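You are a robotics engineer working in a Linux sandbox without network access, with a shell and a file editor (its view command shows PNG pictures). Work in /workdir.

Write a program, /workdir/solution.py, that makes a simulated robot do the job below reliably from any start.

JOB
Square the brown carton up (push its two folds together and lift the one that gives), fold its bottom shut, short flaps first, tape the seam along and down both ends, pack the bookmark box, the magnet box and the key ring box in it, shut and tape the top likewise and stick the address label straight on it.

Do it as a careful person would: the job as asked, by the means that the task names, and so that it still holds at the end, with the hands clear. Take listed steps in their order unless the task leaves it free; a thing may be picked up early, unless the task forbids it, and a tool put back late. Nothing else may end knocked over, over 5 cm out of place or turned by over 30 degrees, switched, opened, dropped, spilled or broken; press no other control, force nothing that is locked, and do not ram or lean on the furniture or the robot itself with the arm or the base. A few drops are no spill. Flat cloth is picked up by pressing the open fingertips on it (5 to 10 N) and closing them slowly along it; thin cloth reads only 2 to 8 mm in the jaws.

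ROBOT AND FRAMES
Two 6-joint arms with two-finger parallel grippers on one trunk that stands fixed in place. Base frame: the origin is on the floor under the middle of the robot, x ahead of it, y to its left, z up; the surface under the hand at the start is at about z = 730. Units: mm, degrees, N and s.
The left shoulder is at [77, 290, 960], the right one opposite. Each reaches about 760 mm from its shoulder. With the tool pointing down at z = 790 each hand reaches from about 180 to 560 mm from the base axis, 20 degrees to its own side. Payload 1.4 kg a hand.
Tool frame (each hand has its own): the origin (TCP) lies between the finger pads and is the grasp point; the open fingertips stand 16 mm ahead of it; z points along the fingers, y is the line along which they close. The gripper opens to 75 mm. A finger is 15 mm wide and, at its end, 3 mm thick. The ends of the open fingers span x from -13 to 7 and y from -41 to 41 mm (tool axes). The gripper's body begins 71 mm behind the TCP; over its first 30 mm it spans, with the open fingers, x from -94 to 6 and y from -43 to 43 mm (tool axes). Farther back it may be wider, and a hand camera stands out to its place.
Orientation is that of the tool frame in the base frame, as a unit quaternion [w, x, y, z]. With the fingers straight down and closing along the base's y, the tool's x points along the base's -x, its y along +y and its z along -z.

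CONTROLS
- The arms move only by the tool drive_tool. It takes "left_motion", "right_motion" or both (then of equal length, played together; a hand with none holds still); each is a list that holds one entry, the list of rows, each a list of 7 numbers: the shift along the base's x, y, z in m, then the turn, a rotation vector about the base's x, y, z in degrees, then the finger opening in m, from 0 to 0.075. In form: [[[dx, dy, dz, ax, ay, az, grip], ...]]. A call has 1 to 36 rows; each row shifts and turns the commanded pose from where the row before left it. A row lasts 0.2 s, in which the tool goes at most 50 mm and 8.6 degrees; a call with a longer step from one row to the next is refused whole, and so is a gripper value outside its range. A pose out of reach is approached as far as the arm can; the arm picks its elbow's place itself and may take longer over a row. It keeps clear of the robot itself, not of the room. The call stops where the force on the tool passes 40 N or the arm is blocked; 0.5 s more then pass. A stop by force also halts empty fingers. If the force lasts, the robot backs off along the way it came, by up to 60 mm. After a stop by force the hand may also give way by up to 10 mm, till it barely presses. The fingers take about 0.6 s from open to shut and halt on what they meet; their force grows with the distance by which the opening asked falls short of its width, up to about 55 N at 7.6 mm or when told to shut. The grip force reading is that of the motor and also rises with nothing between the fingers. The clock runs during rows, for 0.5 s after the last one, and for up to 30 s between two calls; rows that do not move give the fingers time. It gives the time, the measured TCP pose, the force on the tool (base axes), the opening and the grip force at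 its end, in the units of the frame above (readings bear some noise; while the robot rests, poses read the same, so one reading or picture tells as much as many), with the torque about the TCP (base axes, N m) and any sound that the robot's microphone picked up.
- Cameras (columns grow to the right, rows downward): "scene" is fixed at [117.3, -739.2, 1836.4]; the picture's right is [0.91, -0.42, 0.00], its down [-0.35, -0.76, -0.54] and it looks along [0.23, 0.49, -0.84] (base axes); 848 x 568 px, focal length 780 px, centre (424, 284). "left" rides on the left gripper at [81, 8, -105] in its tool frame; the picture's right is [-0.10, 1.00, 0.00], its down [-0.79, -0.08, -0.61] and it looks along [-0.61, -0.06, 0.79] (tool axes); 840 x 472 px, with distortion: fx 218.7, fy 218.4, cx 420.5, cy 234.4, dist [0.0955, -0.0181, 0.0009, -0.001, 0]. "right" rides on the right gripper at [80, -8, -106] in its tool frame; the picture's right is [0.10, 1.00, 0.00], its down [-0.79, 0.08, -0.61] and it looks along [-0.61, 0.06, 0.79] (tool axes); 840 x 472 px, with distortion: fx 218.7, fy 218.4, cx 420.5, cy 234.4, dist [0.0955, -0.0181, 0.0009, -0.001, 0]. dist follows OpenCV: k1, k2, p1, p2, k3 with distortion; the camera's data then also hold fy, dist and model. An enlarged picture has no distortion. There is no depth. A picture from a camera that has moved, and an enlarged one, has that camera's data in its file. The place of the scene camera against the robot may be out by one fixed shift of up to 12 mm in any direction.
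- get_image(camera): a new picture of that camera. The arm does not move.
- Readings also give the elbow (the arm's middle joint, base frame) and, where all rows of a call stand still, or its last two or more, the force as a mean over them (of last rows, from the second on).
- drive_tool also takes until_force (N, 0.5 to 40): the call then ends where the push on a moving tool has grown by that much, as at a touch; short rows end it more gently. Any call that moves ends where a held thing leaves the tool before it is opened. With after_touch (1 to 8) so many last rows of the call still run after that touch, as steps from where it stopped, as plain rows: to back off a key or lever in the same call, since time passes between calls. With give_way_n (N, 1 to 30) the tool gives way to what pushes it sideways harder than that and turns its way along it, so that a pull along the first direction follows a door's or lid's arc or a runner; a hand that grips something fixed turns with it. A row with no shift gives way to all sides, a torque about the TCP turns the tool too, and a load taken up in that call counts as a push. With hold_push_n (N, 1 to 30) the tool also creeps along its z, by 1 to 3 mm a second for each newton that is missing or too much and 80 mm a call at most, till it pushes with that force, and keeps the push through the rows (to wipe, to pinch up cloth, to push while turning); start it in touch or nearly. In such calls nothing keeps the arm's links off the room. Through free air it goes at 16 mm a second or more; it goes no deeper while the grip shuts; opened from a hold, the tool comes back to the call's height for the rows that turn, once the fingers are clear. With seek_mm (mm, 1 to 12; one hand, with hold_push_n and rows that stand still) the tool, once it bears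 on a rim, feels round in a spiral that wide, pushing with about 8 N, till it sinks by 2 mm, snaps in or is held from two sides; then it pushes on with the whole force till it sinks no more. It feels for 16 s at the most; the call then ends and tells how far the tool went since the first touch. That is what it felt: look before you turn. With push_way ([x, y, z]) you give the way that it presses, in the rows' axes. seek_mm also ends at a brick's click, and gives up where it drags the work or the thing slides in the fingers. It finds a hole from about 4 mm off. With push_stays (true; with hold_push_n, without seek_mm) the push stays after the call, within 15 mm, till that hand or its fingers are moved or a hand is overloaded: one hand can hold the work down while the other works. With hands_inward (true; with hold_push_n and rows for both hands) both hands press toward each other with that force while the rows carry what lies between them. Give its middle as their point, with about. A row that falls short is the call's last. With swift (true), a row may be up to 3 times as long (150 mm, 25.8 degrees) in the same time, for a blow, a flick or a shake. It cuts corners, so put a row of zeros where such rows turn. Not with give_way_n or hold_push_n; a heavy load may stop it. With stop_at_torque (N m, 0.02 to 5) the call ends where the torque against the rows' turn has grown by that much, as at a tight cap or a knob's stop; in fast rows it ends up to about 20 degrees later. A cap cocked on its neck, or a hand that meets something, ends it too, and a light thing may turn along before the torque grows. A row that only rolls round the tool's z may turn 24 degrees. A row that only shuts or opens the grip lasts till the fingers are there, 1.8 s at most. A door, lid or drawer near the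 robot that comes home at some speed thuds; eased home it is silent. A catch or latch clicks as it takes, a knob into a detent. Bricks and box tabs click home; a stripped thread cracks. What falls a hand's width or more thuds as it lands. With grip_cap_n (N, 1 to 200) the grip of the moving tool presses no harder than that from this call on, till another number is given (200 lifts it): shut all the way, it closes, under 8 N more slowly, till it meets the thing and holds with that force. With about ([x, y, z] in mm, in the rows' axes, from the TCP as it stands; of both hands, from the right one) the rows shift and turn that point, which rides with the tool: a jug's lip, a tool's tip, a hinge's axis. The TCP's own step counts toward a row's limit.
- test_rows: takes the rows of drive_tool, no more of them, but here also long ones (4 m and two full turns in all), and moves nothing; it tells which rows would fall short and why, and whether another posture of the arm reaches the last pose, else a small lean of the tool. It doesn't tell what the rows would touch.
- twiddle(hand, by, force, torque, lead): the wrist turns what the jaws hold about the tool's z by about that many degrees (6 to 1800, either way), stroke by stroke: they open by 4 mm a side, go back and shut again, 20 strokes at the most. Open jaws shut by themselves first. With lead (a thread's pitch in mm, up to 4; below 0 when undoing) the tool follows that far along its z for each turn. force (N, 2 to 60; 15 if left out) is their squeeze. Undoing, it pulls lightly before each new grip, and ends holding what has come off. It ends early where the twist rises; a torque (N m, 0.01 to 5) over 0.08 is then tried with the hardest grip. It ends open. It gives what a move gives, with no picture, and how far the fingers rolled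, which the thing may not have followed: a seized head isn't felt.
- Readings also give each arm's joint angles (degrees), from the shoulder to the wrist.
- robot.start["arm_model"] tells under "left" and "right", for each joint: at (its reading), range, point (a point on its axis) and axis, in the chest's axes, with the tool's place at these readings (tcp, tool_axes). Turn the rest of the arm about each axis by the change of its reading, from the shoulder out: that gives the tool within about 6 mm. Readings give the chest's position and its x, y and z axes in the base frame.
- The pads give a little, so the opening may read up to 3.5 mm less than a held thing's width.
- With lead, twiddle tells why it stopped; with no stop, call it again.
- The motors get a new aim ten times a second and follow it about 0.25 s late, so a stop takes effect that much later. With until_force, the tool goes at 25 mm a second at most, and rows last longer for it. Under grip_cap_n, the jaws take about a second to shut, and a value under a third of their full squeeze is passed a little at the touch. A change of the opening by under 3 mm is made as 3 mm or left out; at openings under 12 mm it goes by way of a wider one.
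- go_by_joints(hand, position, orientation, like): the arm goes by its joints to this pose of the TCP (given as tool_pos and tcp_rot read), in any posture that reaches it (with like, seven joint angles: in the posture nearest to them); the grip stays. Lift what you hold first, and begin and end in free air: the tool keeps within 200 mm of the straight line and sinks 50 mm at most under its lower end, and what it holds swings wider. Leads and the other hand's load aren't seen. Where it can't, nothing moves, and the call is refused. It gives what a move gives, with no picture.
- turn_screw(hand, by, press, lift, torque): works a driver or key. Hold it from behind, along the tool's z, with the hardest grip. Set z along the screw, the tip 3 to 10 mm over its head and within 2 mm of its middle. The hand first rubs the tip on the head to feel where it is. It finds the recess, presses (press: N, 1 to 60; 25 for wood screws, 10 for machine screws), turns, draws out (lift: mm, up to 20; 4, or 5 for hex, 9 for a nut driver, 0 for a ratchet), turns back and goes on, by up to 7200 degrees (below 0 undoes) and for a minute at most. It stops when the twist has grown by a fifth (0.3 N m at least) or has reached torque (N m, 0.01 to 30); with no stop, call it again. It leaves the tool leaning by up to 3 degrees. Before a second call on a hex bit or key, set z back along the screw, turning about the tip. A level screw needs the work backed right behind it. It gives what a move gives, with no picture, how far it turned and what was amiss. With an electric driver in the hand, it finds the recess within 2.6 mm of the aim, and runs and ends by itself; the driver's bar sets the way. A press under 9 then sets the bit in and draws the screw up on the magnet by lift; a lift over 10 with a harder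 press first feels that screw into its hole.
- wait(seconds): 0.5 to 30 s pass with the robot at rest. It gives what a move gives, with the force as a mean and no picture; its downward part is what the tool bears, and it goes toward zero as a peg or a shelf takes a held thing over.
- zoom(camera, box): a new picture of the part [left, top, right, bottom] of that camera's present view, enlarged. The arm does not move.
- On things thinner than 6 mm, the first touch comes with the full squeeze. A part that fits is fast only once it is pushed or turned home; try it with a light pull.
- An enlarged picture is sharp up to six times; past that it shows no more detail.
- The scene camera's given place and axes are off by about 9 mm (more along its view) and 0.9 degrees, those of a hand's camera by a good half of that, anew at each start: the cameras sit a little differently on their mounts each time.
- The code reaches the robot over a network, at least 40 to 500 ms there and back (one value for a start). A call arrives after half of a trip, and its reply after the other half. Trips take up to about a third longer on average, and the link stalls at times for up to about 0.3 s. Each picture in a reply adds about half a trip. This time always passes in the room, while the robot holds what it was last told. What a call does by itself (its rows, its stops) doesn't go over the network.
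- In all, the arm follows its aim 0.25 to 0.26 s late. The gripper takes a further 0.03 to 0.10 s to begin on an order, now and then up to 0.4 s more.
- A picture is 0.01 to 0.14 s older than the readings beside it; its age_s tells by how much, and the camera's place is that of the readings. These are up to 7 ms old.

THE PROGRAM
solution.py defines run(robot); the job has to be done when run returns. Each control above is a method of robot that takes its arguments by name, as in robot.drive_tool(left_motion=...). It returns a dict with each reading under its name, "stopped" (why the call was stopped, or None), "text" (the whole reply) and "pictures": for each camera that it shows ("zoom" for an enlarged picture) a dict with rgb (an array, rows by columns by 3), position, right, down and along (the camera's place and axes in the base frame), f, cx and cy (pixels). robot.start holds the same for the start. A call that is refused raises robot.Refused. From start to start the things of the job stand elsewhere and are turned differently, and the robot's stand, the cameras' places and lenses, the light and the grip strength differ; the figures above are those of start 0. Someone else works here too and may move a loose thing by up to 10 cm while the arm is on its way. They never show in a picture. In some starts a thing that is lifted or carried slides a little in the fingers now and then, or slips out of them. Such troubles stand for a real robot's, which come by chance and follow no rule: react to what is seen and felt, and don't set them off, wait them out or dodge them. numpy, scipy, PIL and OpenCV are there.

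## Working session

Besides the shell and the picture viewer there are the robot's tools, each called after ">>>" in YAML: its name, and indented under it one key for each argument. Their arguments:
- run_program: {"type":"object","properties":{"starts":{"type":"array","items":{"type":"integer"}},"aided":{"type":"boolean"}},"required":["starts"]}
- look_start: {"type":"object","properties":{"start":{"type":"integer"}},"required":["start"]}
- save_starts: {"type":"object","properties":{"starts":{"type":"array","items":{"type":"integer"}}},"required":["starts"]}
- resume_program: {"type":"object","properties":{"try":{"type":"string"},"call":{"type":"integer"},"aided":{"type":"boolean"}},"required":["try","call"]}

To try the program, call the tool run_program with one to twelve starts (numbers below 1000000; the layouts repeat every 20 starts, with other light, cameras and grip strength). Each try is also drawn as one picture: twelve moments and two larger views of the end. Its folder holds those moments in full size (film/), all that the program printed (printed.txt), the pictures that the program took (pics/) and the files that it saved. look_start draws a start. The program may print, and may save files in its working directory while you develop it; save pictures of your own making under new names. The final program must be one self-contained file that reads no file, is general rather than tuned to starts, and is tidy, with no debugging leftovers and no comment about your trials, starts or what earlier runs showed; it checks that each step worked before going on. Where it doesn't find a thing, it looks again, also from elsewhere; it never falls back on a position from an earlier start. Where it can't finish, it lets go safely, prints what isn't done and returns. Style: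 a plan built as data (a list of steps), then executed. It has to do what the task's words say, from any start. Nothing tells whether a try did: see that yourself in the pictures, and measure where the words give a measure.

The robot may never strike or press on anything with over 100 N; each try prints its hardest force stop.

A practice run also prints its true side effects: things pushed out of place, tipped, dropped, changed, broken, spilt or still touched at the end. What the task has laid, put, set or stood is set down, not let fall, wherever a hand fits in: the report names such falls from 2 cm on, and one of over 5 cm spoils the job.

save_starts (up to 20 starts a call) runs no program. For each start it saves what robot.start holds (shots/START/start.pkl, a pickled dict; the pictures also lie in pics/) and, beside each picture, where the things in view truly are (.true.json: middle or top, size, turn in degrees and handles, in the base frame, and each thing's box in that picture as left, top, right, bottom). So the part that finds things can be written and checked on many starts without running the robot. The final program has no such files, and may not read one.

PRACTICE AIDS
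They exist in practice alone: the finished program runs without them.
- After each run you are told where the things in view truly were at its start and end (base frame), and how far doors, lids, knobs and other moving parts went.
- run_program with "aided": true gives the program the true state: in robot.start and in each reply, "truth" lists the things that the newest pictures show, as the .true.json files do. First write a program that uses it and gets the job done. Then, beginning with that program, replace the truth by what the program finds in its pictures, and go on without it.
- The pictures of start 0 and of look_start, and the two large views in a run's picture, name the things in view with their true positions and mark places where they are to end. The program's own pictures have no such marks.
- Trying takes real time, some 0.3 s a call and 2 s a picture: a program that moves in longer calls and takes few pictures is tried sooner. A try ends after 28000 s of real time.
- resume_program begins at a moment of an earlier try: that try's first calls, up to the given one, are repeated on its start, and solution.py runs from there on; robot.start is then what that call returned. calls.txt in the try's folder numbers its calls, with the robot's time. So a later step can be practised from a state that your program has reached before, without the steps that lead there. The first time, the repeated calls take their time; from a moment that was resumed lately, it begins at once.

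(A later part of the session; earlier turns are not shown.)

```bash
cd /workdir; cat fin/a_geometry.py fin/b_rig.py
```

```text
"""Makes up a flat carton, packs three boxes in it, tapes it shut and labels it.

The arms first calibrate themselves from what their cameras see. After that every
place is a true place in the base frame (mm, degrees, N), found with the hand cameras.
"""
import itertools
import math
import re
from collections import namedtuple
from dataclasses import dataclass, field, replace
from functools import cached_property

import cv2
import numpy as np
from scipy import sparse
from scipy.spatial.distance import cdist
from scipy.spatial.transform import Rotation

LEFT, RIGHT = "left", "right"
HANDS = (LEFT, RIGHT)
SIDE = {LEFT: 1, RIGHT: -1}
OTHER = {LEFT: RIGHT, RIGHT: LEFT}
TABLE_Z = 730.0


class Trouble(Exception):
    """A step did not go as it should."""


# ---------------------------------------------------------------- geometry

def vec(*values):
    return np.array(values, float)


UP = vec(0, 0, 1)


def norm(v):
    return float(np.linalg.norm(v))


def unit(v):
    v = np.asarray(v, float)
    return v / np.linalg.norm(v, axis=-1, keepdims=True)


def cos_sin(angle):
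    return math.cos(math.radians(angle)), math.sin(math.radians(angle))


def rx(angle):
    c, s = cos_sin(angle)
    return np.array([[1, 0, 0], [0, c, -s], [0, s, c]])


def ry(angle):
    c, s = cos_sin(angle)
    return np.array([[c, 0, s], [0, 1, 0], [-s, 0, c]])


def rz(angle):
    c, s = cos_sin(angle)
    return np.array([[c, -s, 0], [s, c, 0], [0, 0, 1]])


def spin(turn):
    """The rotation matrix of a rotation vector."""
    return cv2.Rodrigues(np.radians(np.asarray(turn, float)))[0]


def turn_of(rotation):
    """The rotation vector of a rotation matrix."""
    return np.degrees(Rotation.from_matrix(rotation).as_rotvec())


def heading(v):
    return math.degrees(math.atan2(v[1], v[0]))


def wrap(angle, about=0.0, period=360.0):
    """The equivalent angle that lies nearest to `about`."""
    return about + (angle - about + period / 2) % period - period / 2


def axes(z, x):
    """The frame with this z whose x is nearest to the one given."""
    z = unit(z)
    x = unit(x - z * np.dot(x, z))
    return np.column_stack([x, np.cross(z, x), z])


def leaning(toward, tilt=0.0, roll=0.0):
    """Fingers down, their tips leaning toward a heading; at roll 0 the camera trails."""
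    return rz(toward) @ ry(180 - tilt) @ rz(roll)


def sideways(toward, dip, camera_side):
    """Fingers along a heading and dipping, one above the other; +1 has the camera on their left."""
    return leaning(toward, 90 - dip, 90 * camera_side)


def at_height(point, z):
    return vec(point[0], point[1], z)


Block = namedtuple("Block", "centre rotation half")


def block(centre, rotation, half):
    return Block(np.asarray(centre, float), np.asarray(rotation, float), np.asarray(half, float))


def spanning(low, high):
    low, high = vec(*low), vec(*high)
    return block((low + high) / 2, np.eye(3), (high - low) / 2)


def stacked(blocks):
    return Block(*map(np.array, zip(*blocks)))


def gaps(points, solids):
    """Signed distances from stacked blocks (rows) to points (columns)."""
    d = np.abs((points - solids.centre[:, None]) @ solids.rotation) - solids.half[:, None]
    return np.sqrt((np.maximum(d, 0) ** 2).sum(-1)) + np.minimum(d.max(-1), 0)


def best(options, score, enough=math.inf):
    """The best option and its score; score(option, floor) may give up below the floor."""
    winner, floor = None, -math.inf
    for option in options:
        value = score(option, floor)
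        if value > floor:
            winner, floor = option, value
            if floor >= enough:
                break
    return winner, floor


# ---------------------------------------------------------------- kinematics

SHOULDER = {LEFT: vec(60, 300, 960), RIGHT: vec(60, -300, 960)}
LIMITS = np.array([[-148, 173], [-88, 118], [2, 175], [-88, 88], [2, 178], [-118, 118]], float)
STIFFNESS = vec(300, 300, 280, 17, 15, 12)  # N m per radian, of the motors
TIP = vec(3, 0, 16)  # the end of the shut fingers, in the tool frame
Chain = namedtuple("Chain", "axes points frames tcp rotation")


def chain(hand, q, shift=0.0, tilt=np.eye(3)):
    """Joint axes, points on them, link frames and the tool's pose; the shoulder may be shifted and tilted."""
    s, p1 = -SIDE[hand], SHOULDER[hand] + shift
    f1 = tilt @ rz(s * q[0])
    f2 = f1 @ ry(q[1])
    f3 = f2 @ ry(q[2] - 90)
    f4 = f3 @ ry(q[3])
    f5 = f4 @ rz(s * (90 - q[4]))
    f6 = f5 @ rx(s * q[5])
    p2 = p1 + 20 * f1[:, 0]
    p3 = p2 + 264 * f2[:, 2]
    p4 = p3 + 245 * f3[:, 0] + 60 * f3[:, 2]
    p5 = p4 + 74 * f4[:, 0]
    rotation = f6[:, ::-1] * [-1, 1, 1]
    return Chain(np.array([s * f1[:, 2], f1[:, 1], f1[:, 1], f1[:, 1], -s * f4[:, 2], s * f5[:, 0]]),
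                 np.array([p1, p2, p3, p4, p5, p5]), (f1, f2, f3, f4, f5),
                 p5 + rotation @ (44, 0, 166.3), rotation)


def forward(hand, q):
    return chain(hand, q)[3:]


def inverse(hand, tcp, rotation):
    """Joint angles for a pose (None out of reach) and their least margin to a limit."""
    s = -SIDE[hand]
    wrist = tcp - rotation @ (44, 0, 166.3) - SHOULDER[hand]
    swing = heading(wrist)
    wrist, z = rz(-swing) @ wrist, rz(-swing) @ rotation[:, 2]
    pitch = math.degrees(math.atan2(-z[2], z[0]))
    yaw = math.degrees(math.asin(min(1.0, max(-1.0, z[1]))))
    c, si = cos_sin(pitch)
    out, high = wrist[0] - 20 - 74 * c, wrist[2] + 74 * si
    upper, fore, span = 264, math.hypot(245, 60), math.hypot(out, high)
    c = (span ** 2 - upper ** 2 - fore ** 2) / (2 * upper * fore)
    if abs(c) > 1:
        return None, -10 - abs(span - upper - fore) / 3
    bend = math.acos(c)
    q2 = math.degrees(math.atan2(out, high) - math.atan2(fore * math.sin(bend), upper + fore * c))
    q3 = math.degrees(bend + math.atan2(60, 245))
    rest = (rz(swing) @ ry(pitch) @ rz(yaw)).T @ rotation[:, 1]
    q = vec(s * swing, q2, q3, wrap(pitch - q2 - q3 + 90), 90 - s * yaw, s * heading(rest[1:]))
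    return q, min((q - LIMITS[:, 0]).min(), (LIMITS[:, 1] - q).min(), math.degrees(bend))


def joint_torques(links, point, force, joints=6):
    """What a force at a point of the arm does to the joints before it (N m)."""
    x, y, z = force
    torque = (links.axes * ((point - links.points) @ np.array([[0, -z, y], [z, 0, -x], [-y, x, 0]]))).sum(1) / 1000
    torque[joints:] = 0
    return torque


def weight_torques(hand, q):
    links = chain(hand, q)
    p = links.points
    parts = ((13, (p[1] + p[2]) / 2, 2), (9, (p[2] + p[3]) / 2, 3), (4.5, (p[3] + p[4]) / 2, 4),
             (4, p[4], 5), (7, links.tcp + links.rotation @ (-36, 0, -95), 6))
    return sum(joint_torques(links, point, -weight * UP, joints) for weight, point, joints in parts)


@dataclass
class ArmModel:
    """How an arm and its camera truly lie, against what is read."""
    hand: str
    mount_at: np.ndarray
    mount_axes: np.ndarray
    offsets: np.ndarray = field(default_factory=lambda: np.zeros(6))
    flex: np.ndarray = field(default_factory=lambda: vec(0, 0.07, 0.02, 0.4, 0.7, 0.1))
    shift: np.ndarray = field(default_factory=lambda: np.zeros(3))
    tilt: np.ndarray = field(default_factory=lambda: ry(-0.9))

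    def links(self, q):
        return chain(self.hand, q, self.shift, self.tilt)

    def inverse(self, tcp, rotation):
        shoulder = SHOULDER[self.hand]
        return inverse(self.hand, shoulder + (tcp - shoulder - self.shift) @ self.tilt, self.tilt.T @ rotation)

    def error(self, q):
        return self.offsets + self.flex * weight_torques(self.hand, q)

    def camera(self, q_read):
        tcp, rotation = self.links(q_read + self.error(q_read))[3:]
        return tcp + rotation @ self.mount_at, rotation @ self.mount_axes


# ---------------------------------------------------------------- the arms

NO_PUSH = vec(0, 0, 0)
FINGER = np.array([[x, 1.5 + (16 - z) * 0.13, z, 1.5 + (16 - z) * 0.13] for z in (14, 7, -2, -13, -27, -44, -63)
                   for x in np.linspace(4, -11 - (16 - z) * 0.9, 3 + (16 - z) // 20)])
GRIPPER = np.array([[x, y, -86, 17] for x in (-80, -56, -32, -8) for y in (-29, 0, 29)]
                   + [[-2, y, -68, 12] for y in (-24, 0, 24)]
                   + [[-44, 0, -122, 34], [0, 0, -118, 14], [30, 0, -118, 14], [58, 0, -116, 14]], float)
TOOL_BALLS, ARM_BALLS = 2 * len(FINGER) + len(GRIPPER) + 1, 16
REACH_PER_DEGREE = vec(9, 9, 6, 4.5, 3.2, 2.2)
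ROBOT_BODY = [spanning((-140, -410, 843), (140, 410, 893)), spanning((-80, -45, 890), (10, 45, 1900))]


@dataclass(frozen=True)
class Aim:
    """Where a hand is to be, and with what force it is to push there at a point of the tool."""
    tcp: np.ndarray
    rotation: np.ndarray
    grip: float
    push: np.ndarray = field(default_factory=NO_PUSH.copy)
    at: np.ndarray = field(default_factory=TIP.copy)

    @property
    def point(self):
        return self.tcp + self.rotation @ self.at

    def moved(self, shift):
        return replace(self, tcp=self.tcp + shift, push=NO_PUSH)

    def up(self, height):
        return self.moved(height * UP)

    def back(self, length):
        return self.moved(-length * self.rotation[:, 2])

    def gripping(self, grip):
        return replace(self, grip=grip)

    def pushing(self, force):
        return replace(self, push=np.asarray(force, float))

    def toward(self, other, share):
        def mix(a, b):
            return a + (b - a) * share
        rotation = spin(turn_of(other.rotation @ self.rotation.T) * share) @ self.rotation
        return Aim(mix(self.tcp, other.tcp), rotation, other.grip, mix(self.push, other.push), mix(self.at, other.at))


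def tip_at(point, rotation, grip=0.0, at=TIP):
    return Aim(point - rotation @ at, rotation, grip, at=at)


def balls(hand, links, grip, cargo=None):
    """The bulk of an arm, as rows of x, y, z and radius."""
    finger = FINGER + (0, grip / 2, 0, 0)
    tool = [finger, finger * (1, -1, 1, 1), GRIPPER, [[84, 8 * SIDE[hand], -110, 22]]]
    tool = np.vstack(tool if cargo is None else tool + [cargo.bulk])
    tool[:, :3] = tool[:, :3] @ links.rotation.T + links.tcp
    _, shoulder, elbow, forearm_end, wrist, _ = links.points
    along, motor = links.frames[2][:, 0], links.frames[3][:, 2]
    arm = [(*wrist, 35), (*(wrist + 56 * motor), 38), (*((wrist + forearm_end) / 2 + 20 * motor), 32), (*elbow, 58)]
    arm += [(*(forearm_end - d * along), 38 if d in (0, 240) else 34) for d in range(0, 241, 40)]
    arm += [(*(shoulder + (elbow - shoulder) * share), 42) for share in (0, 0.2, 0.4, 0.6, 0.8)]
    return np.vstack([tool, arm])


def apart(a, b):
    return (cdist(a[:, :3], b[:, :3]) - a[:, 3:] - b[:, 3]).min()


class Arm:
    """One arm: its model, what it was last told, and what it holds."""

    def __init__(self, hand, start):
        picture = start["pictures"][hand]
        self.hand, self.reading = hand, start
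        tcp, rotation = self.sent = self.read_pose()
        facing = axes(np.array(picture["along"]), np.array(picture["right"]))
        self.model = ArmModel(hand, rotation.T @ (picture["position"] - tcp), rotation.T @ facing)
        self.trim = np.zeros(6)
        self.cargo = None  # what it holds, in the tool frame
        self.aim = Aim(tcp, rotation, 75.0)
        self.aim = self.here()

    def read(self, name):
        return self.reading[f"{self.hand}_{name}"]

    def read_pose(self):
        w, x, y, z = self.read("tcp_rot")
        return vec(*self.read("tool_pos")), Rotation.from_quat([x, y, z, w]).as_matrix()

    def read_joints(self):
        return vec(*self.read("joint angles"))[[0, 1, 3, 4, 5, 6]]

    def loaded_joints(self):
        """The joints as read, less what the links bend under the load and the push."""
        q = self.read_joints()
        return q - self.model.flex * self.torques(q, self.aim)

    def joints(self):
        q = self.loaded_joints()
        return q + self.model.error(q)

    def pose(self, q=None):
        return self.model.links(self.joints() if q is None else q)[3:]

    def here(self):
        """The aim that asks for nothing but the present pose."""
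        return Aim(*self.pose(), self.aim.grip, at=self.aim.at)

    def gap(self):
        return self.read("finger_gap")

    def bulk(self, q=None, grip=None):
        links = self.model.links(self.joints() if q is None else q)
        return balls(self.hand, links, self.gap() if grip is None else grip, self.cargo)

    def solve(self, aim):
        """True joint angles for an aim, and how many degrees they stay off the limits."""
        q, margin = self.model.inverse(aim.tcp, aim.rotation)
        if q is None:
            return None, margin
        q_read = q - self.model.offsets
        return q, min((q_read - LIMITS[:, 0]).min(), (LIMITS[:, 1] - q_read).min(), q[2] - 18)

    def torques(self, q, aim):
        """What the joints have to bear for the load and the push."""
        links = self.model.links(q)
        torque = joint_torques(links, aim.point, aim.push)
        if self.cargo is not None:
            torque += joint_torques(links, self.cargo.carried(aim).at(*self.cargo.balance), self.cargo.weight * UP)
        return torque

    def command(self, aim):
        """The pose to ask for, so that the hand truly gets to the aim."""
        q, margin = self.solve(aim)
        if margin < -4:
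            raise Trouble(f"the {self.hand} hand can't reach {aim.tcp.round()}")
        give = self.torques(q, aim) * (np.degrees(1 / STIFFNESS) + self.model.flex)
        return forward(self.hand, q - self.model.error(q) + self.trim + give)

    def correct(self, share, blocked=NO_PUSH):
        """Trims the command by a share of what the hand is off, except along a blocked direction."""
        aim = self.aim.moved(blocked * np.dot(self.here().point - self.aim.point, blocked))
        wanted = self.solve(aim)[0]
        if wanted is not None:
            self.trim = self.trim + share * (wanted - self.joints())


class Rig:
    """Moves the arms in true coordinates, round the things that stand in the room."""

    def __init__(self, robot):
        self.robot = robot
        self.arms = {hand: Arm(hand, robot.start) for hand in HANDS}
        self.things = {}
        self.heard = []
        self.random = np.random.default_rng(0)

    def __getitem__(self, hand):
        return self.arms[hand]

    def solids(self, *without, extra=()):
        standing = [b for name, thing in self.things.items() if name not in without for b in thing.blocks()]
        return stacked(ROBOT_BODY + standing + list(extra))

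    def take_reading(self, reply):
        for arm in self.arms.values():
            arm.reading = {name: value for name, value in reply.items() if name.startswith(arm.hand + "_")}
        self.heard += re.findall(r"[a-z]+", " ".join(re.findall(r"heard: (.*)", reply["text"])))

    # -- straight moves

    def send(self, tracks, **options):
        """Plays equally long lists of aims. Gives the reason for a stop, if any."""
        poses = {hand: [self[hand].sent] + [self[hand].command(aim) for aim in track] for hand, track in tracks.items()}
        count = len(next(iter(tracks.values())))
        plan = []
        for i in range(count):
            ends = {hand: (Aim(*poses[hand][i], 0), Aim(*poses[hand][i + 1], tracks[hand][i].grip)) for hand in tracks}
            parts = max(rows_between(a, b, 49, 8.5) for a, b in ends.values())
            plan += [(i, {hand: a.toward(b, (k + 1) / parts) for hand, (a, b) in ends.items()}) for k in range(parts)]
        for first in range(0, len(plan), 36):
            batch = plan[first:first + 36]
            lines = {hand: [Aim(*self[hand].sent, 0)] + [row[hand] for _, row in batch] for hand in tracks}
            motions = {f"{hand}_motion": [[row_of(a, b) for a, b in zip(line, line[1:])]]
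                       for hand, line in lines.items()}
            reply = self.robot.drive_tool(**motions, **options)
            self.take_reading(reply)
            stop = reply["stopped"] or next((line for line in reply["text"].splitlines() if "out of reach" in line), None)
            for hand, line in lines.items():
                self.book(self[hand], line, tracks[hand][batch[-1][0]], stop)
            if stop:
                return stop
        return None

    @staticmethod
    def book(arm, line, aim, stop):
        """Notes where a call has left the commanded pose."""
        if not stop:
            arm.sent, arm.aim = (line[-1].tcp, line[-1].rotation), aim
            return
        arm.sent = arm.read_pose()
        if "on the row's line" in stop:
            spots = [a.toward(b, share) for a, b in zip(line, line[1:]) for share in np.linspace(0, 1, 11)]
            nearest = min(spots, key=lambda spot: norm(spot.tcp - arm.sent[0]))
            arm.sent = nearest.tcp, nearest.rotation
        arm.aim = aim
        arm.aim = arm.here()

    def move(self, *steps, speed=25, turn=7, touch=None, loose=False, **options):
        """Goes straight through the steps, each a dict of aims by hand; speed and turn are per row.

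        With touch (N) it ends at a touch and tells whether there was one. With loose, it goes on
        when something that lay between the fingers leaves them.
        """
        latest = {hand: self[hand].aim for step in steps for hand in step}
        tracks = {hand: [] for hand in latest}
        for step in steps:
            goal = {**latest, **step}
            count = max(rows_between(latest[hand], goal[hand], speed, turn) for hand in goal)
            for hand in goal:
                tracks[hand] += [latest[hand].toward(goal[hand], (i + 1) / count) for i in range(count)]
            latest = goal
        if touch:
            options["until_force"] = touch
        stop = self.send(tracks, **options)
        while stop and loose and "left the tool" in stop:
            done = int(np.argmin(sum(cdist([self[hand].aim.tcp], [aim.tcp for aim in track])[0]
                                     for hand, track in tracks.items())))
            done = min(done + 1, len(next(iter(tracks.values()))) - 1)
            tracks = {hand: track[done:] for hand, track in tracks.items()}
            stop = self.send(tracks, **options)
        if stop and not (touch and "as much as was asked" in stop):
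            raise Trouble(stop.split(";")[0])
        return bool(stop)

    def grip(self, hands, opening, force=200):
        """Opens or shuts the fingers where they are."""
        step = {hand: self[hand].aim.gripping(opening) for hand in hands}
        self.move(step, loose=True, grip_cap_n=force)

    def settle(self, *hands):
        """Makes up for friction in the joints, until the hands are at their aims."""
        for _ in range(2):
            off = [hand for hand in hands if rows_between(self[hand].here(), self[hand].aim, 1.2, 0.7) > 1]
            if not off:
                return
            for hand in off:
                self[hand].correct(0.85)
            self.move({hand: self[hand].aim for hand in off})

    def feel_down(self, hand, depth, force=4):
        """Lowers the hand to a touch and gives the aim there."""
        if not self.move({hand: self[hand].aim.up(-depth)}, speed=4, touch=force):
            raise Trouble(f"the {hand} hand found nothing under it")
        return self[hand].aim

    # -- moves through free air

    def clearance(self, hand, q, grip, solids, other):
        own = self[hand].bulk(q, grip)
        return min((gaps(own[:-5, :3], solids) - own[:-5, 3]).min(), apart(own, other))

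    def ease(self, moments, without=(), floor=-math.inf):
        """The least margin over some moments, in mm to anything; a degree to a joint's limit counts as 3.

        A moment is a dict of aims by hand. Under "at" it may have a thing that the fingertips work on:
        to that and to the table, the fingers may come the nearer the nearer their tips are. Under
        "cargo" it may have what the hands hold, by hand.
        """
        least, solved = math.inf, []
        for moment in moments:
            joints = {}
            for hand in moment.keys() & HANDS:
                joints[hand], margin = self[hand].solve(moment[hand])
                least = min(least, 3 * margin if margin > 0 else margin - 200)
                if least <= floor or joints[hand] is None:
                    return least
            solved.append((moment, joints))
        solids, table = self.solids("table", *without), self.things["table"].blocks()
        for moment, joints in solved:
            worked, bulks = stacked(table + (moment["at"].blocks() if "at" in moment else [])), []
            for hand, q in joints.items():
                aim = moment[hand]
                own = balls(hand, self[hand].model.links(q), aim.grip, moment.get("cargo", {}).get(hand))
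                depth = np.linalg.norm(((own[:, :3] - aim.tcp) @ aim.rotation - TIP)[:, ::2], axis=1)
                depth[TOOL_BALLS:len(own) - ARM_BALLS] = 0
                close = (gaps(own[:, :3], worked).min(0) - own[:, 3]) * np.maximum(1, 90 / np.maximum(depth, 1))
                least = min(least, close[depth > 26].min(), (gaps(own[:-5, :3], solids) - own[:-5, 3]).min())
                bulks.append(own)
            if len(bulks) > 1:
                least = min(least, apart(*bulks))
            if least <= floor:
                break
        return least

    def route(self, hand, goal, solids, other, room=28.0):
        """Joint angles of a way to the goal that keeps clear of everything, or None."""
        arm = self[hand]
        low, high = LIMITS.T + arm.model.offsets + [[1], [-1]]
        first, (last, margin) = np.clip(arm.joints(), low, high), arm.solve(goal)
        if margin < -1:
            return None
        grip = max(goal.grip, arm.gap())
        ends = [(q, self.clearance(hand, q, grip, solids, other) - 3) for q in (first, last)]

        def free(a, b):
            count = math.ceil(span(a, b) / 18)
            for i in self.random.permutation(count):
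                q = a + (b - a) * (i + 1) / count
                needed = min(room, *(least + 0.08 * span(q, end) for end, least in ends))
                if self.clearance(hand, q, grip, solids, other) < needed:
                    return False
            return True

        def sample(spread):
            q = first + (last - first) * self.random.random() + spread * (self.random.normal(size=6) * 20 - (0, 12, 0, 0, 0, 0))
            return np.clip(q, np.maximum(low, (-95, -60, 25, -88, 2, -118)), np.minimum(high, (100, 90, 165, 88, 178, 118)))

        return connect(first, last, free, sample)

    def travel(self, goals, without=(), speed=42):
        """Takes the hands to their goals through free air, one after the other."""
        solids = self.solids(*without)
        for order in itertools.permutations(goals):
            bulks, routes = {hand: self[hand].bulk() for hand in HANDS}, {}
            for hand in order:
                routes[hand] = self.route(hand, goals[hand], solids, bulks[OTHER[hand]])
                if routes[hand] is None:
                    break
                bulks[hand] = self[hand].bulk(routes[hand][-1], goals[hand].grip)
            else:
                for hand, route in routes.items():
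                    self.follow(hand, route, goals[hand], speed)
                return
        raise Trouble(f"no free way for the {' and '.join(goals)} hand")

    def follow(self, hand, route, goal, speed):
        arm, track = self[hand], []
        for a, b in zip(route, route[1:]):
            spots = [Aim(*arm.pose(a + (b - a) * share), goal.grip) for share in np.linspace(0, 1, 9)]
            count = math.ceil(sum(max(norm(u.tcp - v.tcp) / speed, norm(turn_of(u.rotation @ v.rotation.T)) * 5.4 / speed)
                                  for u, v in zip(spots, spots[1:])) + 1e-6)
            track += [Aim(*arm.pose(a + (b - a) * (i + 1) / count), goal.grip) for i in range(count)]
            track.append(track[-1])
        track[-1] = goal
        arm.trim = np.zeros(6)
        stop = self.send({hand: track})
        if stop:
            raise Trouble(stop.split(";")[0])
        if arm.cargo is None and rows_between(Aim(*arm.sent, 0), Aim(*arm.read_pose(), 0), 3, 1.5) > 1:
            arm.sent = arm.read_pose()
            self.move({hand: goal})


def rows_between(a, b, speed, turn):
    angle = norm(turn_of(b.rotation @ a.rotation.T))
    return max(1, math.ceil(max(norm(b.tcp - a.tcp) / speed, angle / turn) - 1e-6))


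def row_of(a, b):
    return [*((b.tcp - a.tcp) / 1000).tolist(), *turn_of(b.rotation @ a.rotation.T).tolist(), float(b.grip) / 1000]


def span(a, b):
    """Roughly how far an arm sweeps between two sets of joint angles (mm)."""
    return norm((a - b) * REACH_PER_DEGREE)


def connect(first, last, free, sample, tries=500):
    """Grows a tree of free moves from each end until they meet, then cuts the corners."""
    if free(first, last):
        return [first, last]
    trees = [[first]], [[last]]

    def nearest(tree, q):
        return min(tree, key=lambda branch: span(branch[-1], q))

    for attempt in range(tries):
        side, q = attempt % 2, sample(min(2.0, 0.4 + attempt / 100))
        branch = nearest(trees[side], q)
        q = branch[-1] + (q - branch[-1]) * min(1, (120 if attempt % 4 > 1 else 400) / max(span(q, branch[-1]), 1))
        if not free(branch[-1], q):
            continue
        trees[side].append(branch + [q])
        rest = nearest(trees[1 - side], q)
        if free(q, rest[-1]):
            way = branch + [q] + rest[::-1]
            way, short, i = way[::-1] if side else way, [first], 0
            while i < len(way) - 1:
                i = next(j for j in range(len(way) - 1, i, -1) if j == i + 1 or free(way[i], way[j]))
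                short.append(way[i])
            return short
    return None
```

```bash
cd /workdir; cat fin/c_sight.py fin/d_things.py
```

```text
# ---------------------------------------------------------------- the hand cameras

def edge_strength(slope_x, slope_y, cos, sin):
    """From 0 to 1: how clearly the colour changes in one direction, and in that alone."""
    across = np.linalg.norm(slope_x * cos + slope_y * sin, axis=-1)
    along = np.linalg.norm(slope_y * cos - slope_x * sin, axis=-1)
    change = np.maximum(across - along, 0)
    return change / (change + 0.025)


class View:
    """A hand camera's picture, with the arms as they stood."""

    def __init__(self, rig, hand):
        picture = rig.robot.get_image(camera=hand)["pictures"][hand]
        self.hand, self.rgb = hand, picture["rgb"]
        self.focal, self.middle = vec(picture["f"], picture["fy"]), vec(picture["cx"], picture["cy"])
        self.distortion = vec(*picture["dist"])
        self.stance = {h: (rig[h].loaded_joints(), rig[h].gap()) for h in HANDS}
        self.place(rig)

    def place(self, rig):
        """Works out where the camera was, and how far each of its rays gets before it meets an arm."""
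        self.centre, self.rotation = rig[self.hand].model.camera(self.stance[self.hand][0])
        bulk = np.vstack([balls(h, rig[h].model.links(q + rig[h].model.error(q)), gap) for h, (q, gap) in self.stance.items()])
        local, radius = (bulk[:, :3] - self.centre) @ self.rotation, bulk[:, 3]
        distance = np.linalg.norm(local, axis=1)
        keep = (distance > 2.6 * radius) & (distance > 60)
        local, radius, distance = local[keep], radius[keep] + 4, distance[keep]
        height, width = self.rgb.shape[:2]
        grid = np.stack(np.meshgrid(np.arange(2, width, 4), np.arange(2, height, 4)), -1)
        hit = self.rays(grid).astype("f4") @ unit(local).T.astype("f4") > np.sqrt(1 - (radius / distance) ** 2)
        order = np.argsort(distance)
        self.free_range = np.where(hit.any(-1), distance[order][hit[..., order].argmax(-1)], np.inf)

    @cached_property
    def colours(self):
        """Logarithms of brightness, of red over green and of green over blue."""
        red, green, blue = cv2.split(np.log(self.rgb.astype("f4") + 8))
        return cv2.merge([cv2.GaussianBlur(layer, (0, 0), blur)
                          for layer, blur in (((red + green + blue) / 3, 0.9), (red - green, 1.4), (green - blue, 1.4))])

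    @cached_property
    def slopes(self):
        layers = self.colours * np.float32((1, 2.5, 1.5))
        return cv2.Sobel(layers, -1, 1, 0, scale=1 / 8), cv2.Sobel(layers, -1, 0, 1, scale=1 / 8)

    @cached_property
    def edge_maps(self):
        """At half size, for each of eight directions: how much of an edge lies near each pixel."""
        spread = cv2.getStructuringElement(cv2.MORPH_ELLIPSE, (7, 7))
        maps = (cv2.dilate(edge_strength(*self.slopes, *cos_sin(22.5 * k)), spread) for k in range(8))
        return np.array([cv2.GaussianBlur(image, (0, 0), 2)[::2, ::2] for image in maps])

    def rays(self, pixels):
        """Directions in the camera's own frame."""
        lens = np.array([[self.focal[0], 0, self.middle[0]], [0, self.focal[1], self.middle[1]], [0, 0, 1]])
        flat = cv2.undistortPointsIter(pixels.reshape(-1, 1, 2).astype("f4"), lens, self.distortion, None, None,
                                       (cv2.TERM_CRITERIA_COUNT, 20, 0)).reshape(pixels.shape)
        return unit(np.concatenate([flat, np.ones(pixels.shape[:-1] + (1,))], -1))

    def pixels(self, points):
        local = (points - self.centre) @ self.rotation
        depth = np.maximum(local[..., 2], 1e-3)
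        x, y = local[..., 0] / depth, local[..., 1] / depth
        k1, k2, p1, p2, _ = self.distortion
        r2 = np.minimum(x * x + y * y, 4.5)
        gain = 1 + k1 * r2 + k2 * r2 * r2
        bent = (x * gain + 2 * p1 * x * y + p2 * (r2 + 2 * x * x), y * gain + p1 * (r2 + 2 * y * y) + 2 * p2 * x * y)
        return np.stack(bent, -1) * self.focal + self.middle

    def shows(self, points, pixels=None):
        """Which points are in the picture, with no arm before them."""
        pixels = self.pixels(points) if pixels is None else pixels
        size = self.rgb.shape[1::-1]
        inside = ((pixels > 4) & (pixels < np.subtract(size, 5))).all(-1)
        cell = np.where(inside[..., None], pixels / 4, 0).astype(int)
        return inside & (self.free_range[cell[..., 1], cell[..., 0]] > np.linalg.norm(points - self.centre, axis=-1))

    def sample(self, image, points):
        """An image of this view at a grid of points, and where that is valid."""
        pixels = self.pixels(points).astype("f4")
        values = cv2.remap(image, pixels[..., 0], pixels[..., 1], cv2.INTER_CUBIC, borderMode=cv2.BORDER_REPLICATE)
        return values, self.shows(points, pixels)


Sheet = namedtuple("Sheet", "origin across down size")
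Sheet.__doc__ = "A plane seen as an image: the place of its first pixel, a pixel's two steps, width and height."


def sheet_points(sheet, pixels=None):
    if pixels is None:
        pixels = np.stack(np.meshgrid(*(np.arange(n, dtype="f4") for n in sheet.size)), -1)
    return sheet.origin + pixels[..., :1] * sheet.across + pixels[..., 1:] * sheet.down


def from_above(z, step=1.0, far=850, near=120, left=420, right=-760):
    return Sheet(vec(far, left, z), vec(0, -step, 0), vec(-step, 0, 0),
                 (int((left - right) / step), int((far - near) / step)))


# ---------------------------------------------------------------- calibration

LEAFLET_NORMAL = ry(30)[:, 0]
CALIBRATION_SHEETS = (from_above(TABLE_Z), Sheet(vec(640, 250, TABLE_Z) + 380 * ry(30)[:, 2], vec(0, -1, 0),
                                                 -ry(30)[:, 2], (900, 440)))
# Spreads of: joint offsets, the camera's shift and turn on its mount, the links' flex, the shoulder's shift and tilt.
MODEL_SPREAD = vec(0.5, 0.7, 0.7, 2.5, 2.5, 2.5, 7, 4, 7, 0.5, 0.5, 0.5, 0.01, 0.03, 0.03, 0.2, 0.2, 0.15, 8, 5, 4, 0.4, 0.4)
POSE_SPREAD = vec(0.5, 0.5, 0.5, 0.1, 0.1, 0.1)
LEAFLET_SPREAD = vec(0.5, 0.05, 300)
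Marks = namedtuple("Marks", "places looks rays")
Matches = namedtuple("Matches", "first second on_leaflet first_ray second_ray")


def landmarks(view, sheet):
    """Features of a view, described as they look on a plane, so that all views of it agree."""
    points = sheet_points(sheet)
    grey, valid = view.sample(cv2.cvtColor(view.rgb, cv2.COLOR_RGB2GRAY), points)
    normal = np.cross(sheet.across, sheet.down)
    valid &= abs(np.dot(sheet.origin - view.centre, normal)) > 0.3 * np.linalg.norm(points - view.centre, axis=-1)
    light = np.log(grey.astype("f4") + 8)
    image = np.clip(128 + 130 * (light - cv2.GaussianBlur(light, (0, 0), 25)), 0, 255).astype("u1")
    sift = cv2.SIFT_create(contrastThreshold=0.02)
    found = {k.pt: k for k in sift.detect(image, cv2.erode(valid.astype("u1"), np.ones((9, 9)))) if 2.4 < k.size < 24}
    found = sorted(found.values(), key=lambda k: -k.response)[:900]
    if len(found) < 8:
        return None
    found, looks = sift.compute(image, [cv2.KeyPoint(*k.pt, k.size, 0, k.response, k.octave) for k in found])
    places = np.array([k.pt for k in found]) - 0.25
    rays = unit((sheet_points(sheet, places) - view.centre) @ view.rotation)
    return Marks(places, np.sqrt(looks / (looks.sum(1, keepdims=True) + 1e-6)), rays)


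def pair_up(a, b, coplanar):
    likeness = a.looks @ b.looks.T
    i, j = np.arange(len(likeness)), likeness.argmax(1)
    closest, mutual = likeness[i, j], likeness.argmax(0)[j] == i
    likeness[i, j] = 0
    good = mutual & (1 - closest < 0.72 * (1 - likeness.max(1))) & (np.linalg.norm(a.places - b.places[j], axis=1) < 160)
    i, j = i[good], j[good]
    if coplanar and len(i) >= 12:
        good = cv2.findHomography(a.places[i], b.places[j], cv2.RANSAC, 2.0)[1].ravel() > 0
        i, j = i[good], j[good]
    return (i, j) if len(i) >= (12 if coplanar else 8) else (i[:0], j[:0])


def match_views(views):
    found = []
    for on_leaflet, sheet in enumerate(CALIBRATION_SHEETS):
        marks = [(k, m) for k, m in enumerate(landmarks(view, sheet) for view in views) if m is not None]
        for (first, a), (second, b) in itertools.combinations(marks, 2):
            i, j = pair_up(a, b, on_leaflet)
            found.append((*(np.full(len(i), value) for value in (first, second, on_leaflet)), a.rays[i], b.rays[j]))
    if sum(len(entry[0]) for entry in found) < 500:
        raise Trouble("the cameras see too little to calibrate the arms")
    return Matches(*map(np.concatenate, zip(*found)))


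def leaflet_plane(values):
    normal = unit(LEAFLET_NORMAL + (0, values[0], values[1]))
    return normal, np.dot(normal, vec(640 + values[2], -200, TABLE_Z))


def mismatch(matches, first, second, leaflet):
    """For each match: how far its rays miss each other, and the leaflet's plane (pixels)."""
    a = np.einsum("nij,nj->ni", first[1][matches.first], matches.first_ray)
    b = np.einsum("nij,nj->ni", second[1][matches.second], matches.second_ray)
    start, end = first[0][matches.first], second[0][matches.second]
    across_a, across_b = np.cross(end - start, a), np.cross(end - start, b)
    apart = (across_a * b).sum(1) / np.sqrt(((across_a ** 2).sum(1) + (across_b ** 2).sum(1)) / 2 + 1e-9)
    normal, offset = leaflet_plane(leaflet)
    spot = start + a * ((offset - start @ normal) / np.maximum(a @ normal, 0.05))[:, None]
    off_plane = ((unit(spot - end) - b) * unit(np.cross(across_b, b) + 1e-9)).sum(1) * matches.on_leaflet
    return 218 * np.stack([apart, off_plane], 1)


def adjusted(model, change):
    return replace(model, offsets=model.offsets + change[:6], mount_at=model.mount_at + change[6:9],
                   mount_axes=model.mount_axes @ spin(change[9:12]), flex=model.flex + change[12:18],
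                   shift=model.shift + change[18:21], tilt=spin((*change[21:], 0)) @ model.tilt)


def nudged(cameras, change):
    change = np.broadcast_to(change, (len(cameras[0]), 6))
    return cameras[0] + change[:, :3], Rotation.from_rotvec(np.radians(change[:, 3:])).as_matrix() @ cameras[1]


def calibrate(rig, views):
    """Fits both arms' models so that all views agree. Gives points on the leaflet's face."""
    matches, count = match_views(views), len(views)
    nominal = {hand: rig[hand].model for hand in HANDS}
    weights = 1 / np.concatenate([MODEL_SPREAD, MODEL_SPREAD, np.tile(POSE_SPREAD, count), LEAFLET_SPREAD]) ** 2
    values, own = np.zeros(len(weights)), 2 * len(MODEL_SPREAD)
    columns = np.column_stack([matches.first[:, None] * 6 + range(6), matches.second[:, None] * 6 + range(6),
                               np.tile(6 * count + np.arange(3), (len(matches.first), 1))])
    columns = np.repeat(columns, 2, 0).ravel()
    rows = np.repeat(np.arange(2 * len(matches.first)), 15)

    def cameras_for(changes):
        models = {hand: adjusted(nominal[hand], change) for hand, change in zip(HANDS, changes.reshape(2, -1))}
        return tuple(map(np.array, zip(*(models[v.hand].camera(v.stance[v.hand][0]) for v in views))))

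    for round_, scale in enumerate((30, 20, 14, 10, 10, 6, 6, 4, 3, 2, 2, 1.5, 1.5, 1, 1, 0.7, 0.7, 0.5, 0.5, 0.5)):
        plain, leaflet = cameras_for(values[:own]), values[-3:]
        if round_ % 4 == 0:
            effects = [np.column_stack([at - plain[0], turn_of(facing @ plain[1].transpose(0, 2, 1))]).ravel() / 0.01
                       for at, facing in (cameras_for(values[:own] + step) for step in 0.01 * np.eye(own))]
            link = np.hstack([np.vstack([np.array(effects).T, np.zeros((3, own))]), np.eye(6 * count + 3)])
        cameras = nudged(plain, values[own:-3].reshape(-1, 6))
        miss, steps = mismatch(matches, cameras, cameras, leaflet), 1e-4 * np.eye(6)
        slopes = [mismatch(matches, nudged(cameras, step), cameras, leaflet) for step in steps]
        slopes += [mismatch(matches, cameras, nudged(cameras, step), leaflet) for step in steps]
        slopes += [mismatch(matches, cameras, cameras, leaflet + step) for step in steps[:3, :3]]
        trust = 1 / (1 + (miss[:, 0] / scale) ** 2)
        trust = np.column_stack([trust, trust * (round_ > 2) / (1 + (miss[:, 1] / scale / (5 if round_ < 8 else 1)) ** 2)])
        trust /= max(0.7, scale / 3)
        slopes = (np.stack(slopes, -1) - miss[..., None]) / 1e-4 * trust[..., None]
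        slopes = sparse.csr_matrix((slopes.ravel(), (rows, columns)), shape=(miss.size, len(link)))
        normal = link.T @ (slopes.T @ slopes).toarray() @ link + np.diag(weights)
        values -= np.linalg.solve(normal, link.T @ (slopes.T @ (miss * trust).ravel()) + weights * values)
    agreeing = (np.abs(miss) < 1).all(1)
    between_arms = np.array([view.hand == LEFT for view in views])
    between_arms = between_arms[matches.first] != between_arms[matches.second]
    if agreeing.mean() < 0.5 or (agreeing & between_arms).sum() < 100:
        raise Trouble("the cameras' views don't agree")
    for hand, change in zip(HANDS, values[:own].reshape(2, -1)):
        rig[hand].model = adjusted(nominal[hand], change)
        rig[hand].aim = rig[hand].here()
    for view in views:
        view.place(rig)
    chosen = agreeing & (matches.on_leaflet > 0)
    start = cameras[0][matches.first[chosen]]
    rays = np.einsum("nij,nj->ni", cameras[1][matches.first[chosen]], matches.first_ray[chosen])
    normal, offset = leaflet_plane(values[-3:])
    return start + rays * ((offset - start @ normal) / (rays @ normal))[:, None]


def level(rig, table, views):
    """Shifts and tilts the frame in which the arms are reckoned, so that the table lies level at its height."""
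    tilt = spin(np.degrees(np.cross(table.rotation[:, 2], UP)))
    corner = at_height(table.centre, TABLE_Z)
    for hand in HANDS:
        model = rig[hand].model
        shoulder = corner + tilt @ (SHOULDER[hand] + model.shift - table.centre)
        rig[hand].model = replace(model, shift=shoulder - SHOULDER[hand], tilt=tilt @ model.tilt)
        rig[hand].aim = rig[hand].here()
    for view in views:
        view.place(rig)
    return replace(table, centre=corner, rotation=rz(table.yaw))


# ---------------------------------------------------------------- the things

def loop(*corners):
    return list(zip(corners, corners[1:] + corners[:1]))


def rectangle(x, y, half_x, half_y, z):
    return loop(*(vec(x + i * half_x, y + j * half_y, z) for i, j in ((1, 1), (1, -1), (-1, -1), (-1, 1))))


def circle(x, y, radius, z, parts=16):
    return loop(*(vec(x, y, z) + radius * rz(360 * k / parts)[:, 0] for k in range(parts)))


def cuboid(x, y, half_x, half_y, low, high):
    foot, top = rectangle(x, y, half_x, half_y, low), rectangle(x, y, half_x, half_y, high)
    return top + foot + [(a[0], b[0]) for a, b in zip(foot, top)]


@dataclass(frozen=True)
class Thing:
    """Something with a pose, edges to be seen and blocks to be kept clear of."""
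    centre: np.ndarray
    rotation: np.ndarray
    spacing, weight, balance = 12, 0.0, (0, 0, 0)

    @property
    def yaw(self):
        return wrap(heading(self.rotation[:, 1]) - 90)

    def at(self, x, y, z):
        return self.centre + self.rotation @ (x, y, z)

    def placed(self, spot, yaw):
        return replace(self, centre=at_height(spot, self.centre[2]), rotation=rz(yaw - self.yaw) @ self.rotation)

    def seen_from(self, aim):
        """The thing in the frame of a tool."""
        return replace(self, centre=(self.centre - aim.tcp) @ aim.rotation, rotation=aim.rotation.T @ self.rotation)

    def carried(self, aim):
        """A thing given in the frame of a tool, in the base frame."""
        return replace(self, centre=aim.tcp + aim.rotation @ self.centre, rotation=aim.rotation @ self.rotation)

    def aim_for(self, target, grip=0.0):
        """For a thing given in the frame of a tool: the aim that brings it to the target's pose."""
        rotation = target.rotation @ self.rotation.T
        return Aim(target.centre - rotation @ self.centre, rotation, grip)

    @cached_property
    def outline(self):
        """Points along all of its edges."""
        points = [np.linspace(a, b, 2 + int(norm(b - a) / 30)) for a, b in self.edges()]
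        return np.vstack(points) @ self.rotation.T + self.centre

    @cached_property
    def bulk(self):
        return np.column_stack([self.outline, np.full(len(self.outline), 3)])

    def varied(self, name, amount):
            return replace(self, centre=self.centre + amount * np.eye(3)["xyz".index(name)])
        if name == "yaw":
            return replace(self, rotation=rz(amount) @ self.rotation)
        return replace(self, rotation=self.rotation @ {"roll": rx, "pitch": ry, "turn": rz}[name](amount))

    def parts(self):
        return []

    def blocks(self):
        return [Block(self.at(*part.centre), self.rotation @ part.rotation, part.half) for part in self.parts()]

    def screens(self):
        """The blocks that hide what lies behind them."""
        return self.blocks()

    def edges(self):
        return []

    def sharp(self):
        """Which of the edges can be seen as such."""
        return np.ones(len(self.edges()), bool)


@dataclass(frozen=True)
class Unknown(Thing):
    """The space in which anything may stand before the robot has looked."""

    def parts(self):
        return [spanning((100, -900, 600), (1000, 330, 815)), spanning((-400, 330, 600), (1000, 1200, 880)),
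                block(vec(490, -220, TABLE_Z) + ry(30) @ (60, 0, 150), ry(30), (60, 330, 160))]


@dataclass(frozen=True)
class Table(Thing):
    """Its origin is the near left corner of its top. Whatever stands beside it is given a wide berth."""
    spacing = 30
    width = 1010

    def parts(self):
        return [spanning((0, -self.width, -40), (900, 0, 0)), spanning((-500, 0, -100), (420, 700, 0)),
                spanning((-500, 170, -100), (900, 900, 130)),
                spanning((-300, -self.width - 600, -100), (900, -self.width - 90, 130))]

    def screens(self):
        return []

    def edges(self):
        return [(vec(0, 0, 0), vec(520, 0, 0)), (vec(0, 0, 0), vec(0, -self.width, 0))]

    def overhang(self, points):
        """How far the outermost of the points lies beyond the near or the left edge."""
        local = (np.asarray(points) - self.centre) @ self.rotation
        return max(-local[:, 0].min(), local[:, 1].max())


@dataclass(frozen=True)
class Leaflet(Thing):
    """Its origin is the middle of its lower edge."""
    spacing = 25

    def parts(self):
        return [block(ry(30) @ (5, 0, 153), ry(30), (5, 212, 155)), spanning((60, -210, 0), (195, 210, 90))]

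    def edges(self):
        return [(ry(30) @ (0, *a), ry(30) @ (0, *b)) for a, b in loop((210, 3), (210, 303), (-210, 303), (-210, 3))]


@dataclass(frozen=True)
class Label(Thing):
    def edges(self):
        return rectangle(0, 0, *LABEL_HALF, 0)


@dataclass(frozen=True)
class Feeder(Label):
    """The label feeder. Its origin is the middle of the label, which sticks out toward -x."""

    def parts(self):
        return [spanning((-30, -60, -75), (84, 60, -3)), spanning((-57, -38, -3), (-30, 38, 0))]


@dataclass(frozen=True)
class Box(Thing):
    size: tuple = ()
    weight = 0.7

    def parts(self):
        return [block((0, 0, 0), np.eye(3), vec(*self.size) / 2)]

    def edges(self):
        length, width, height = vec(*self.size) / 2
        return cuboid(0, 0, length, width, -height, height)


@dataclass(frozen=True)
class Gun(Thing):
    """The tape gun as it lies on its side, with x toward its nose."""
    spacing, weight, balance = 9, 4.6, (20, -10, 0)

    @cached_property
    def bulk(self):
        return np.column_stack([GUN_BALLS[:, :3] @ self.rotation.T + self.centre, GUN_BALLS[:, 3]])

    def parts(self):
        roll = [block(GUN_HUB, rz(turn), (52, 22, 29)) for turn in (0, 45, 90, 135)]
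        return roll + [block((-88.5, -17, 0), np.eye(3), (64.5, 11, 19)), block((118, -36, 0), rz(-35), (44, 16, 29))]

    def screens(self):
        return self.blocks()[4:5]

    def edges(self):
        return (circle(*GUN_HUB[:2], 37, 25) + circle(*GUN_HUB[:2], 53, 24)
                + cuboid(-88.5, -17, 64, 10, -17, 17) + circle(*GUN_ROLLER[:2], 11.5, 25, 6))


LABEL_HALF = (57, 38)
GUN_HUB, GUN_ROLLER = vec(41, 9.5, 0), vec(142, -51, 0)
GUN_BALLS = np.array([[*(GUN_HUB + 27 * rz(turn)[:, 0] + z * UP), 28] for turn in range(0, 360, 60) for z in (-6, 6)]
                     + [[x, y, z, 15] for x, y in ((142, -51), (125, -32), (105, -20)) for z in (-15, 15)]
                     + [[x, -17, 0, 18] for x in range(-135, -10, 25)])

FLAP = 80
SIDES = ("far", "left", "near", "right")


@dataclass(frozen=True)
class Carton(Thing):
    """The carton. Its z points to the end that is worked on, its y to the left along the seam.

    shear is the angle between its walls (90 when square). flaps holds how far the four flaps at
    that end are folded in, under the same for all those at the other end.
    """
    shear: float = 90.0
    flaps: tuple = (0.0, 0.0, 0.0, 0.0)
    under: float = 0.0
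    spacing = 16

    def flap(self, side):
        return self.flaps[SIDES.index(side)]

    def folded(self, **angles):
        return replace(self, flaps=tuple(angles.get(side, angle) for side, angle in zip(SIDES, self.flaps)))

    def varied(self, name, amount):
        if name in SIDES:
            return self.folded(**{name: self.flap(name) + amount})
        if name == "shear":
            return replace(self, shear=self.shear + amount).resting()
        return super().varied(name, amount).resting() if name == "pitch" else super().varied(name, amount)

    def resting(self):
        """The same carton, set down on the table."""
        lowest = (np.reshape(self.edges(), (-1, 3)) @ self.rotation[2]).min()
        return replace(self, centre=at_height(self.centre, TABLE_Z - lowest + 1.7 * (self.under > 45 or self.rotation[2, 2] < 0.5)))

    def left_fold(self):
        """Of the lying carton: the middle of the fold on its left that lies on the table."""
        return at_height(self.at(0, 110 + 80 * cos_sin(self.shear)[0], 0), TABLE_Z)

    def sheared(self, shear):
        """The lying carton at another shear, with its lower wall where it is."""
        other = replace(self, shear=shear).resting()
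        return replace(other, centre=other.centre + self.left_fold() - other.left_fold())

    def turned_about(self):
        """The same carton, seen with its left and right exchanged."""
        return replace(self, rotation=self.rotation @ rz(180), flaps=self.flaps[2:] + self.flaps[:2])

    def wall(self, side):
        """A wall's middle, its outward normal, the way along it, its half length and half height."""
        c, s = cos_sin(self.shear)
        sign = 1 if side in ("far", "left") else -1
        if side in ("far", "near"):
            return sign * vec(80 * s + 1.7, -80 * c, 0), sign * vec(1, 0, 0), sign * vec(0, 1, 0), 110 + 1.7 * s, 51
        along = vec(-80 * s - 1.7, 80 * c, 0)
        return sign * vec(0, 110 + 1.7 * s, 0), sign * vec(c, s, 0), sign * unit(along), norm(along), 47

    def flap_frame(self, side, angle=None, end=1):
        """The middle of a flap's hinge, and axes: out of the flap, along the hinge, up the flap."""
        middle, out, along, _, height = self.wall(side)
        c, s = cos_sin((self.flap(side) if end > 0 else self.under) if angle is None else angle)
        up = c * end * UP - s * out
        return middle + end * height * UP, np.column_stack([np.cross(along, up), along, up])

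    def on_flap(self, side, angle, reach, along=0.0, lift=0.0):
        """A point of a flap folded by that angle: from its hinge, to its left, and off its outer face."""
        hinge, frame = self.flap_frame(side, angle)
        return self.at(*(hinge + frame @ (lift, along, reach)))

    def parts(self):
        parts = []
        for side in SIDES:
            middle, _, along, half, height = self.wall(side)
            parts.append(block(middle, np.column_stack([np.cross(along, UP), along, UP]), (1.7, half, height)))
            for end in (1, -1):
                hinge, frame = self.flap_frame(side, end=end)
                parts.append(block(hinge + frame[:, 2] * FLAP / 2, frame, (1.7, half - 3.5, FLAP / 2)))
        return parts

    def edges(self):
        edges = []
        for side in SIDES:
            middle, _, along, half, _ = self.wall(side)
            edges.append((middle + half * along - 47 * UP, middle + half * along + 47 * UP))
            for end in (1, -1):
                hinge, frame = self.flap_frame(side, end=end)
                edges += loop(*(hinge + frame @ (0, k * (half - 3.5), reach)
                                for k, reach in ((1, 0), (-1, 0), (-1, FLAP), (1, FLAP))))
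        return edges

    def sharp(self):
        sharp = []
        for side, angle in zip(SIDES, self.flaps):
            sharp.append(self.shear > 25 or side in ("left", "right"))
            for bend in (angle, self.under):
                sharp += [bend > 25, True, bend < 88 or side in ("far", "near"), True]
        return np.array(sharp)
```

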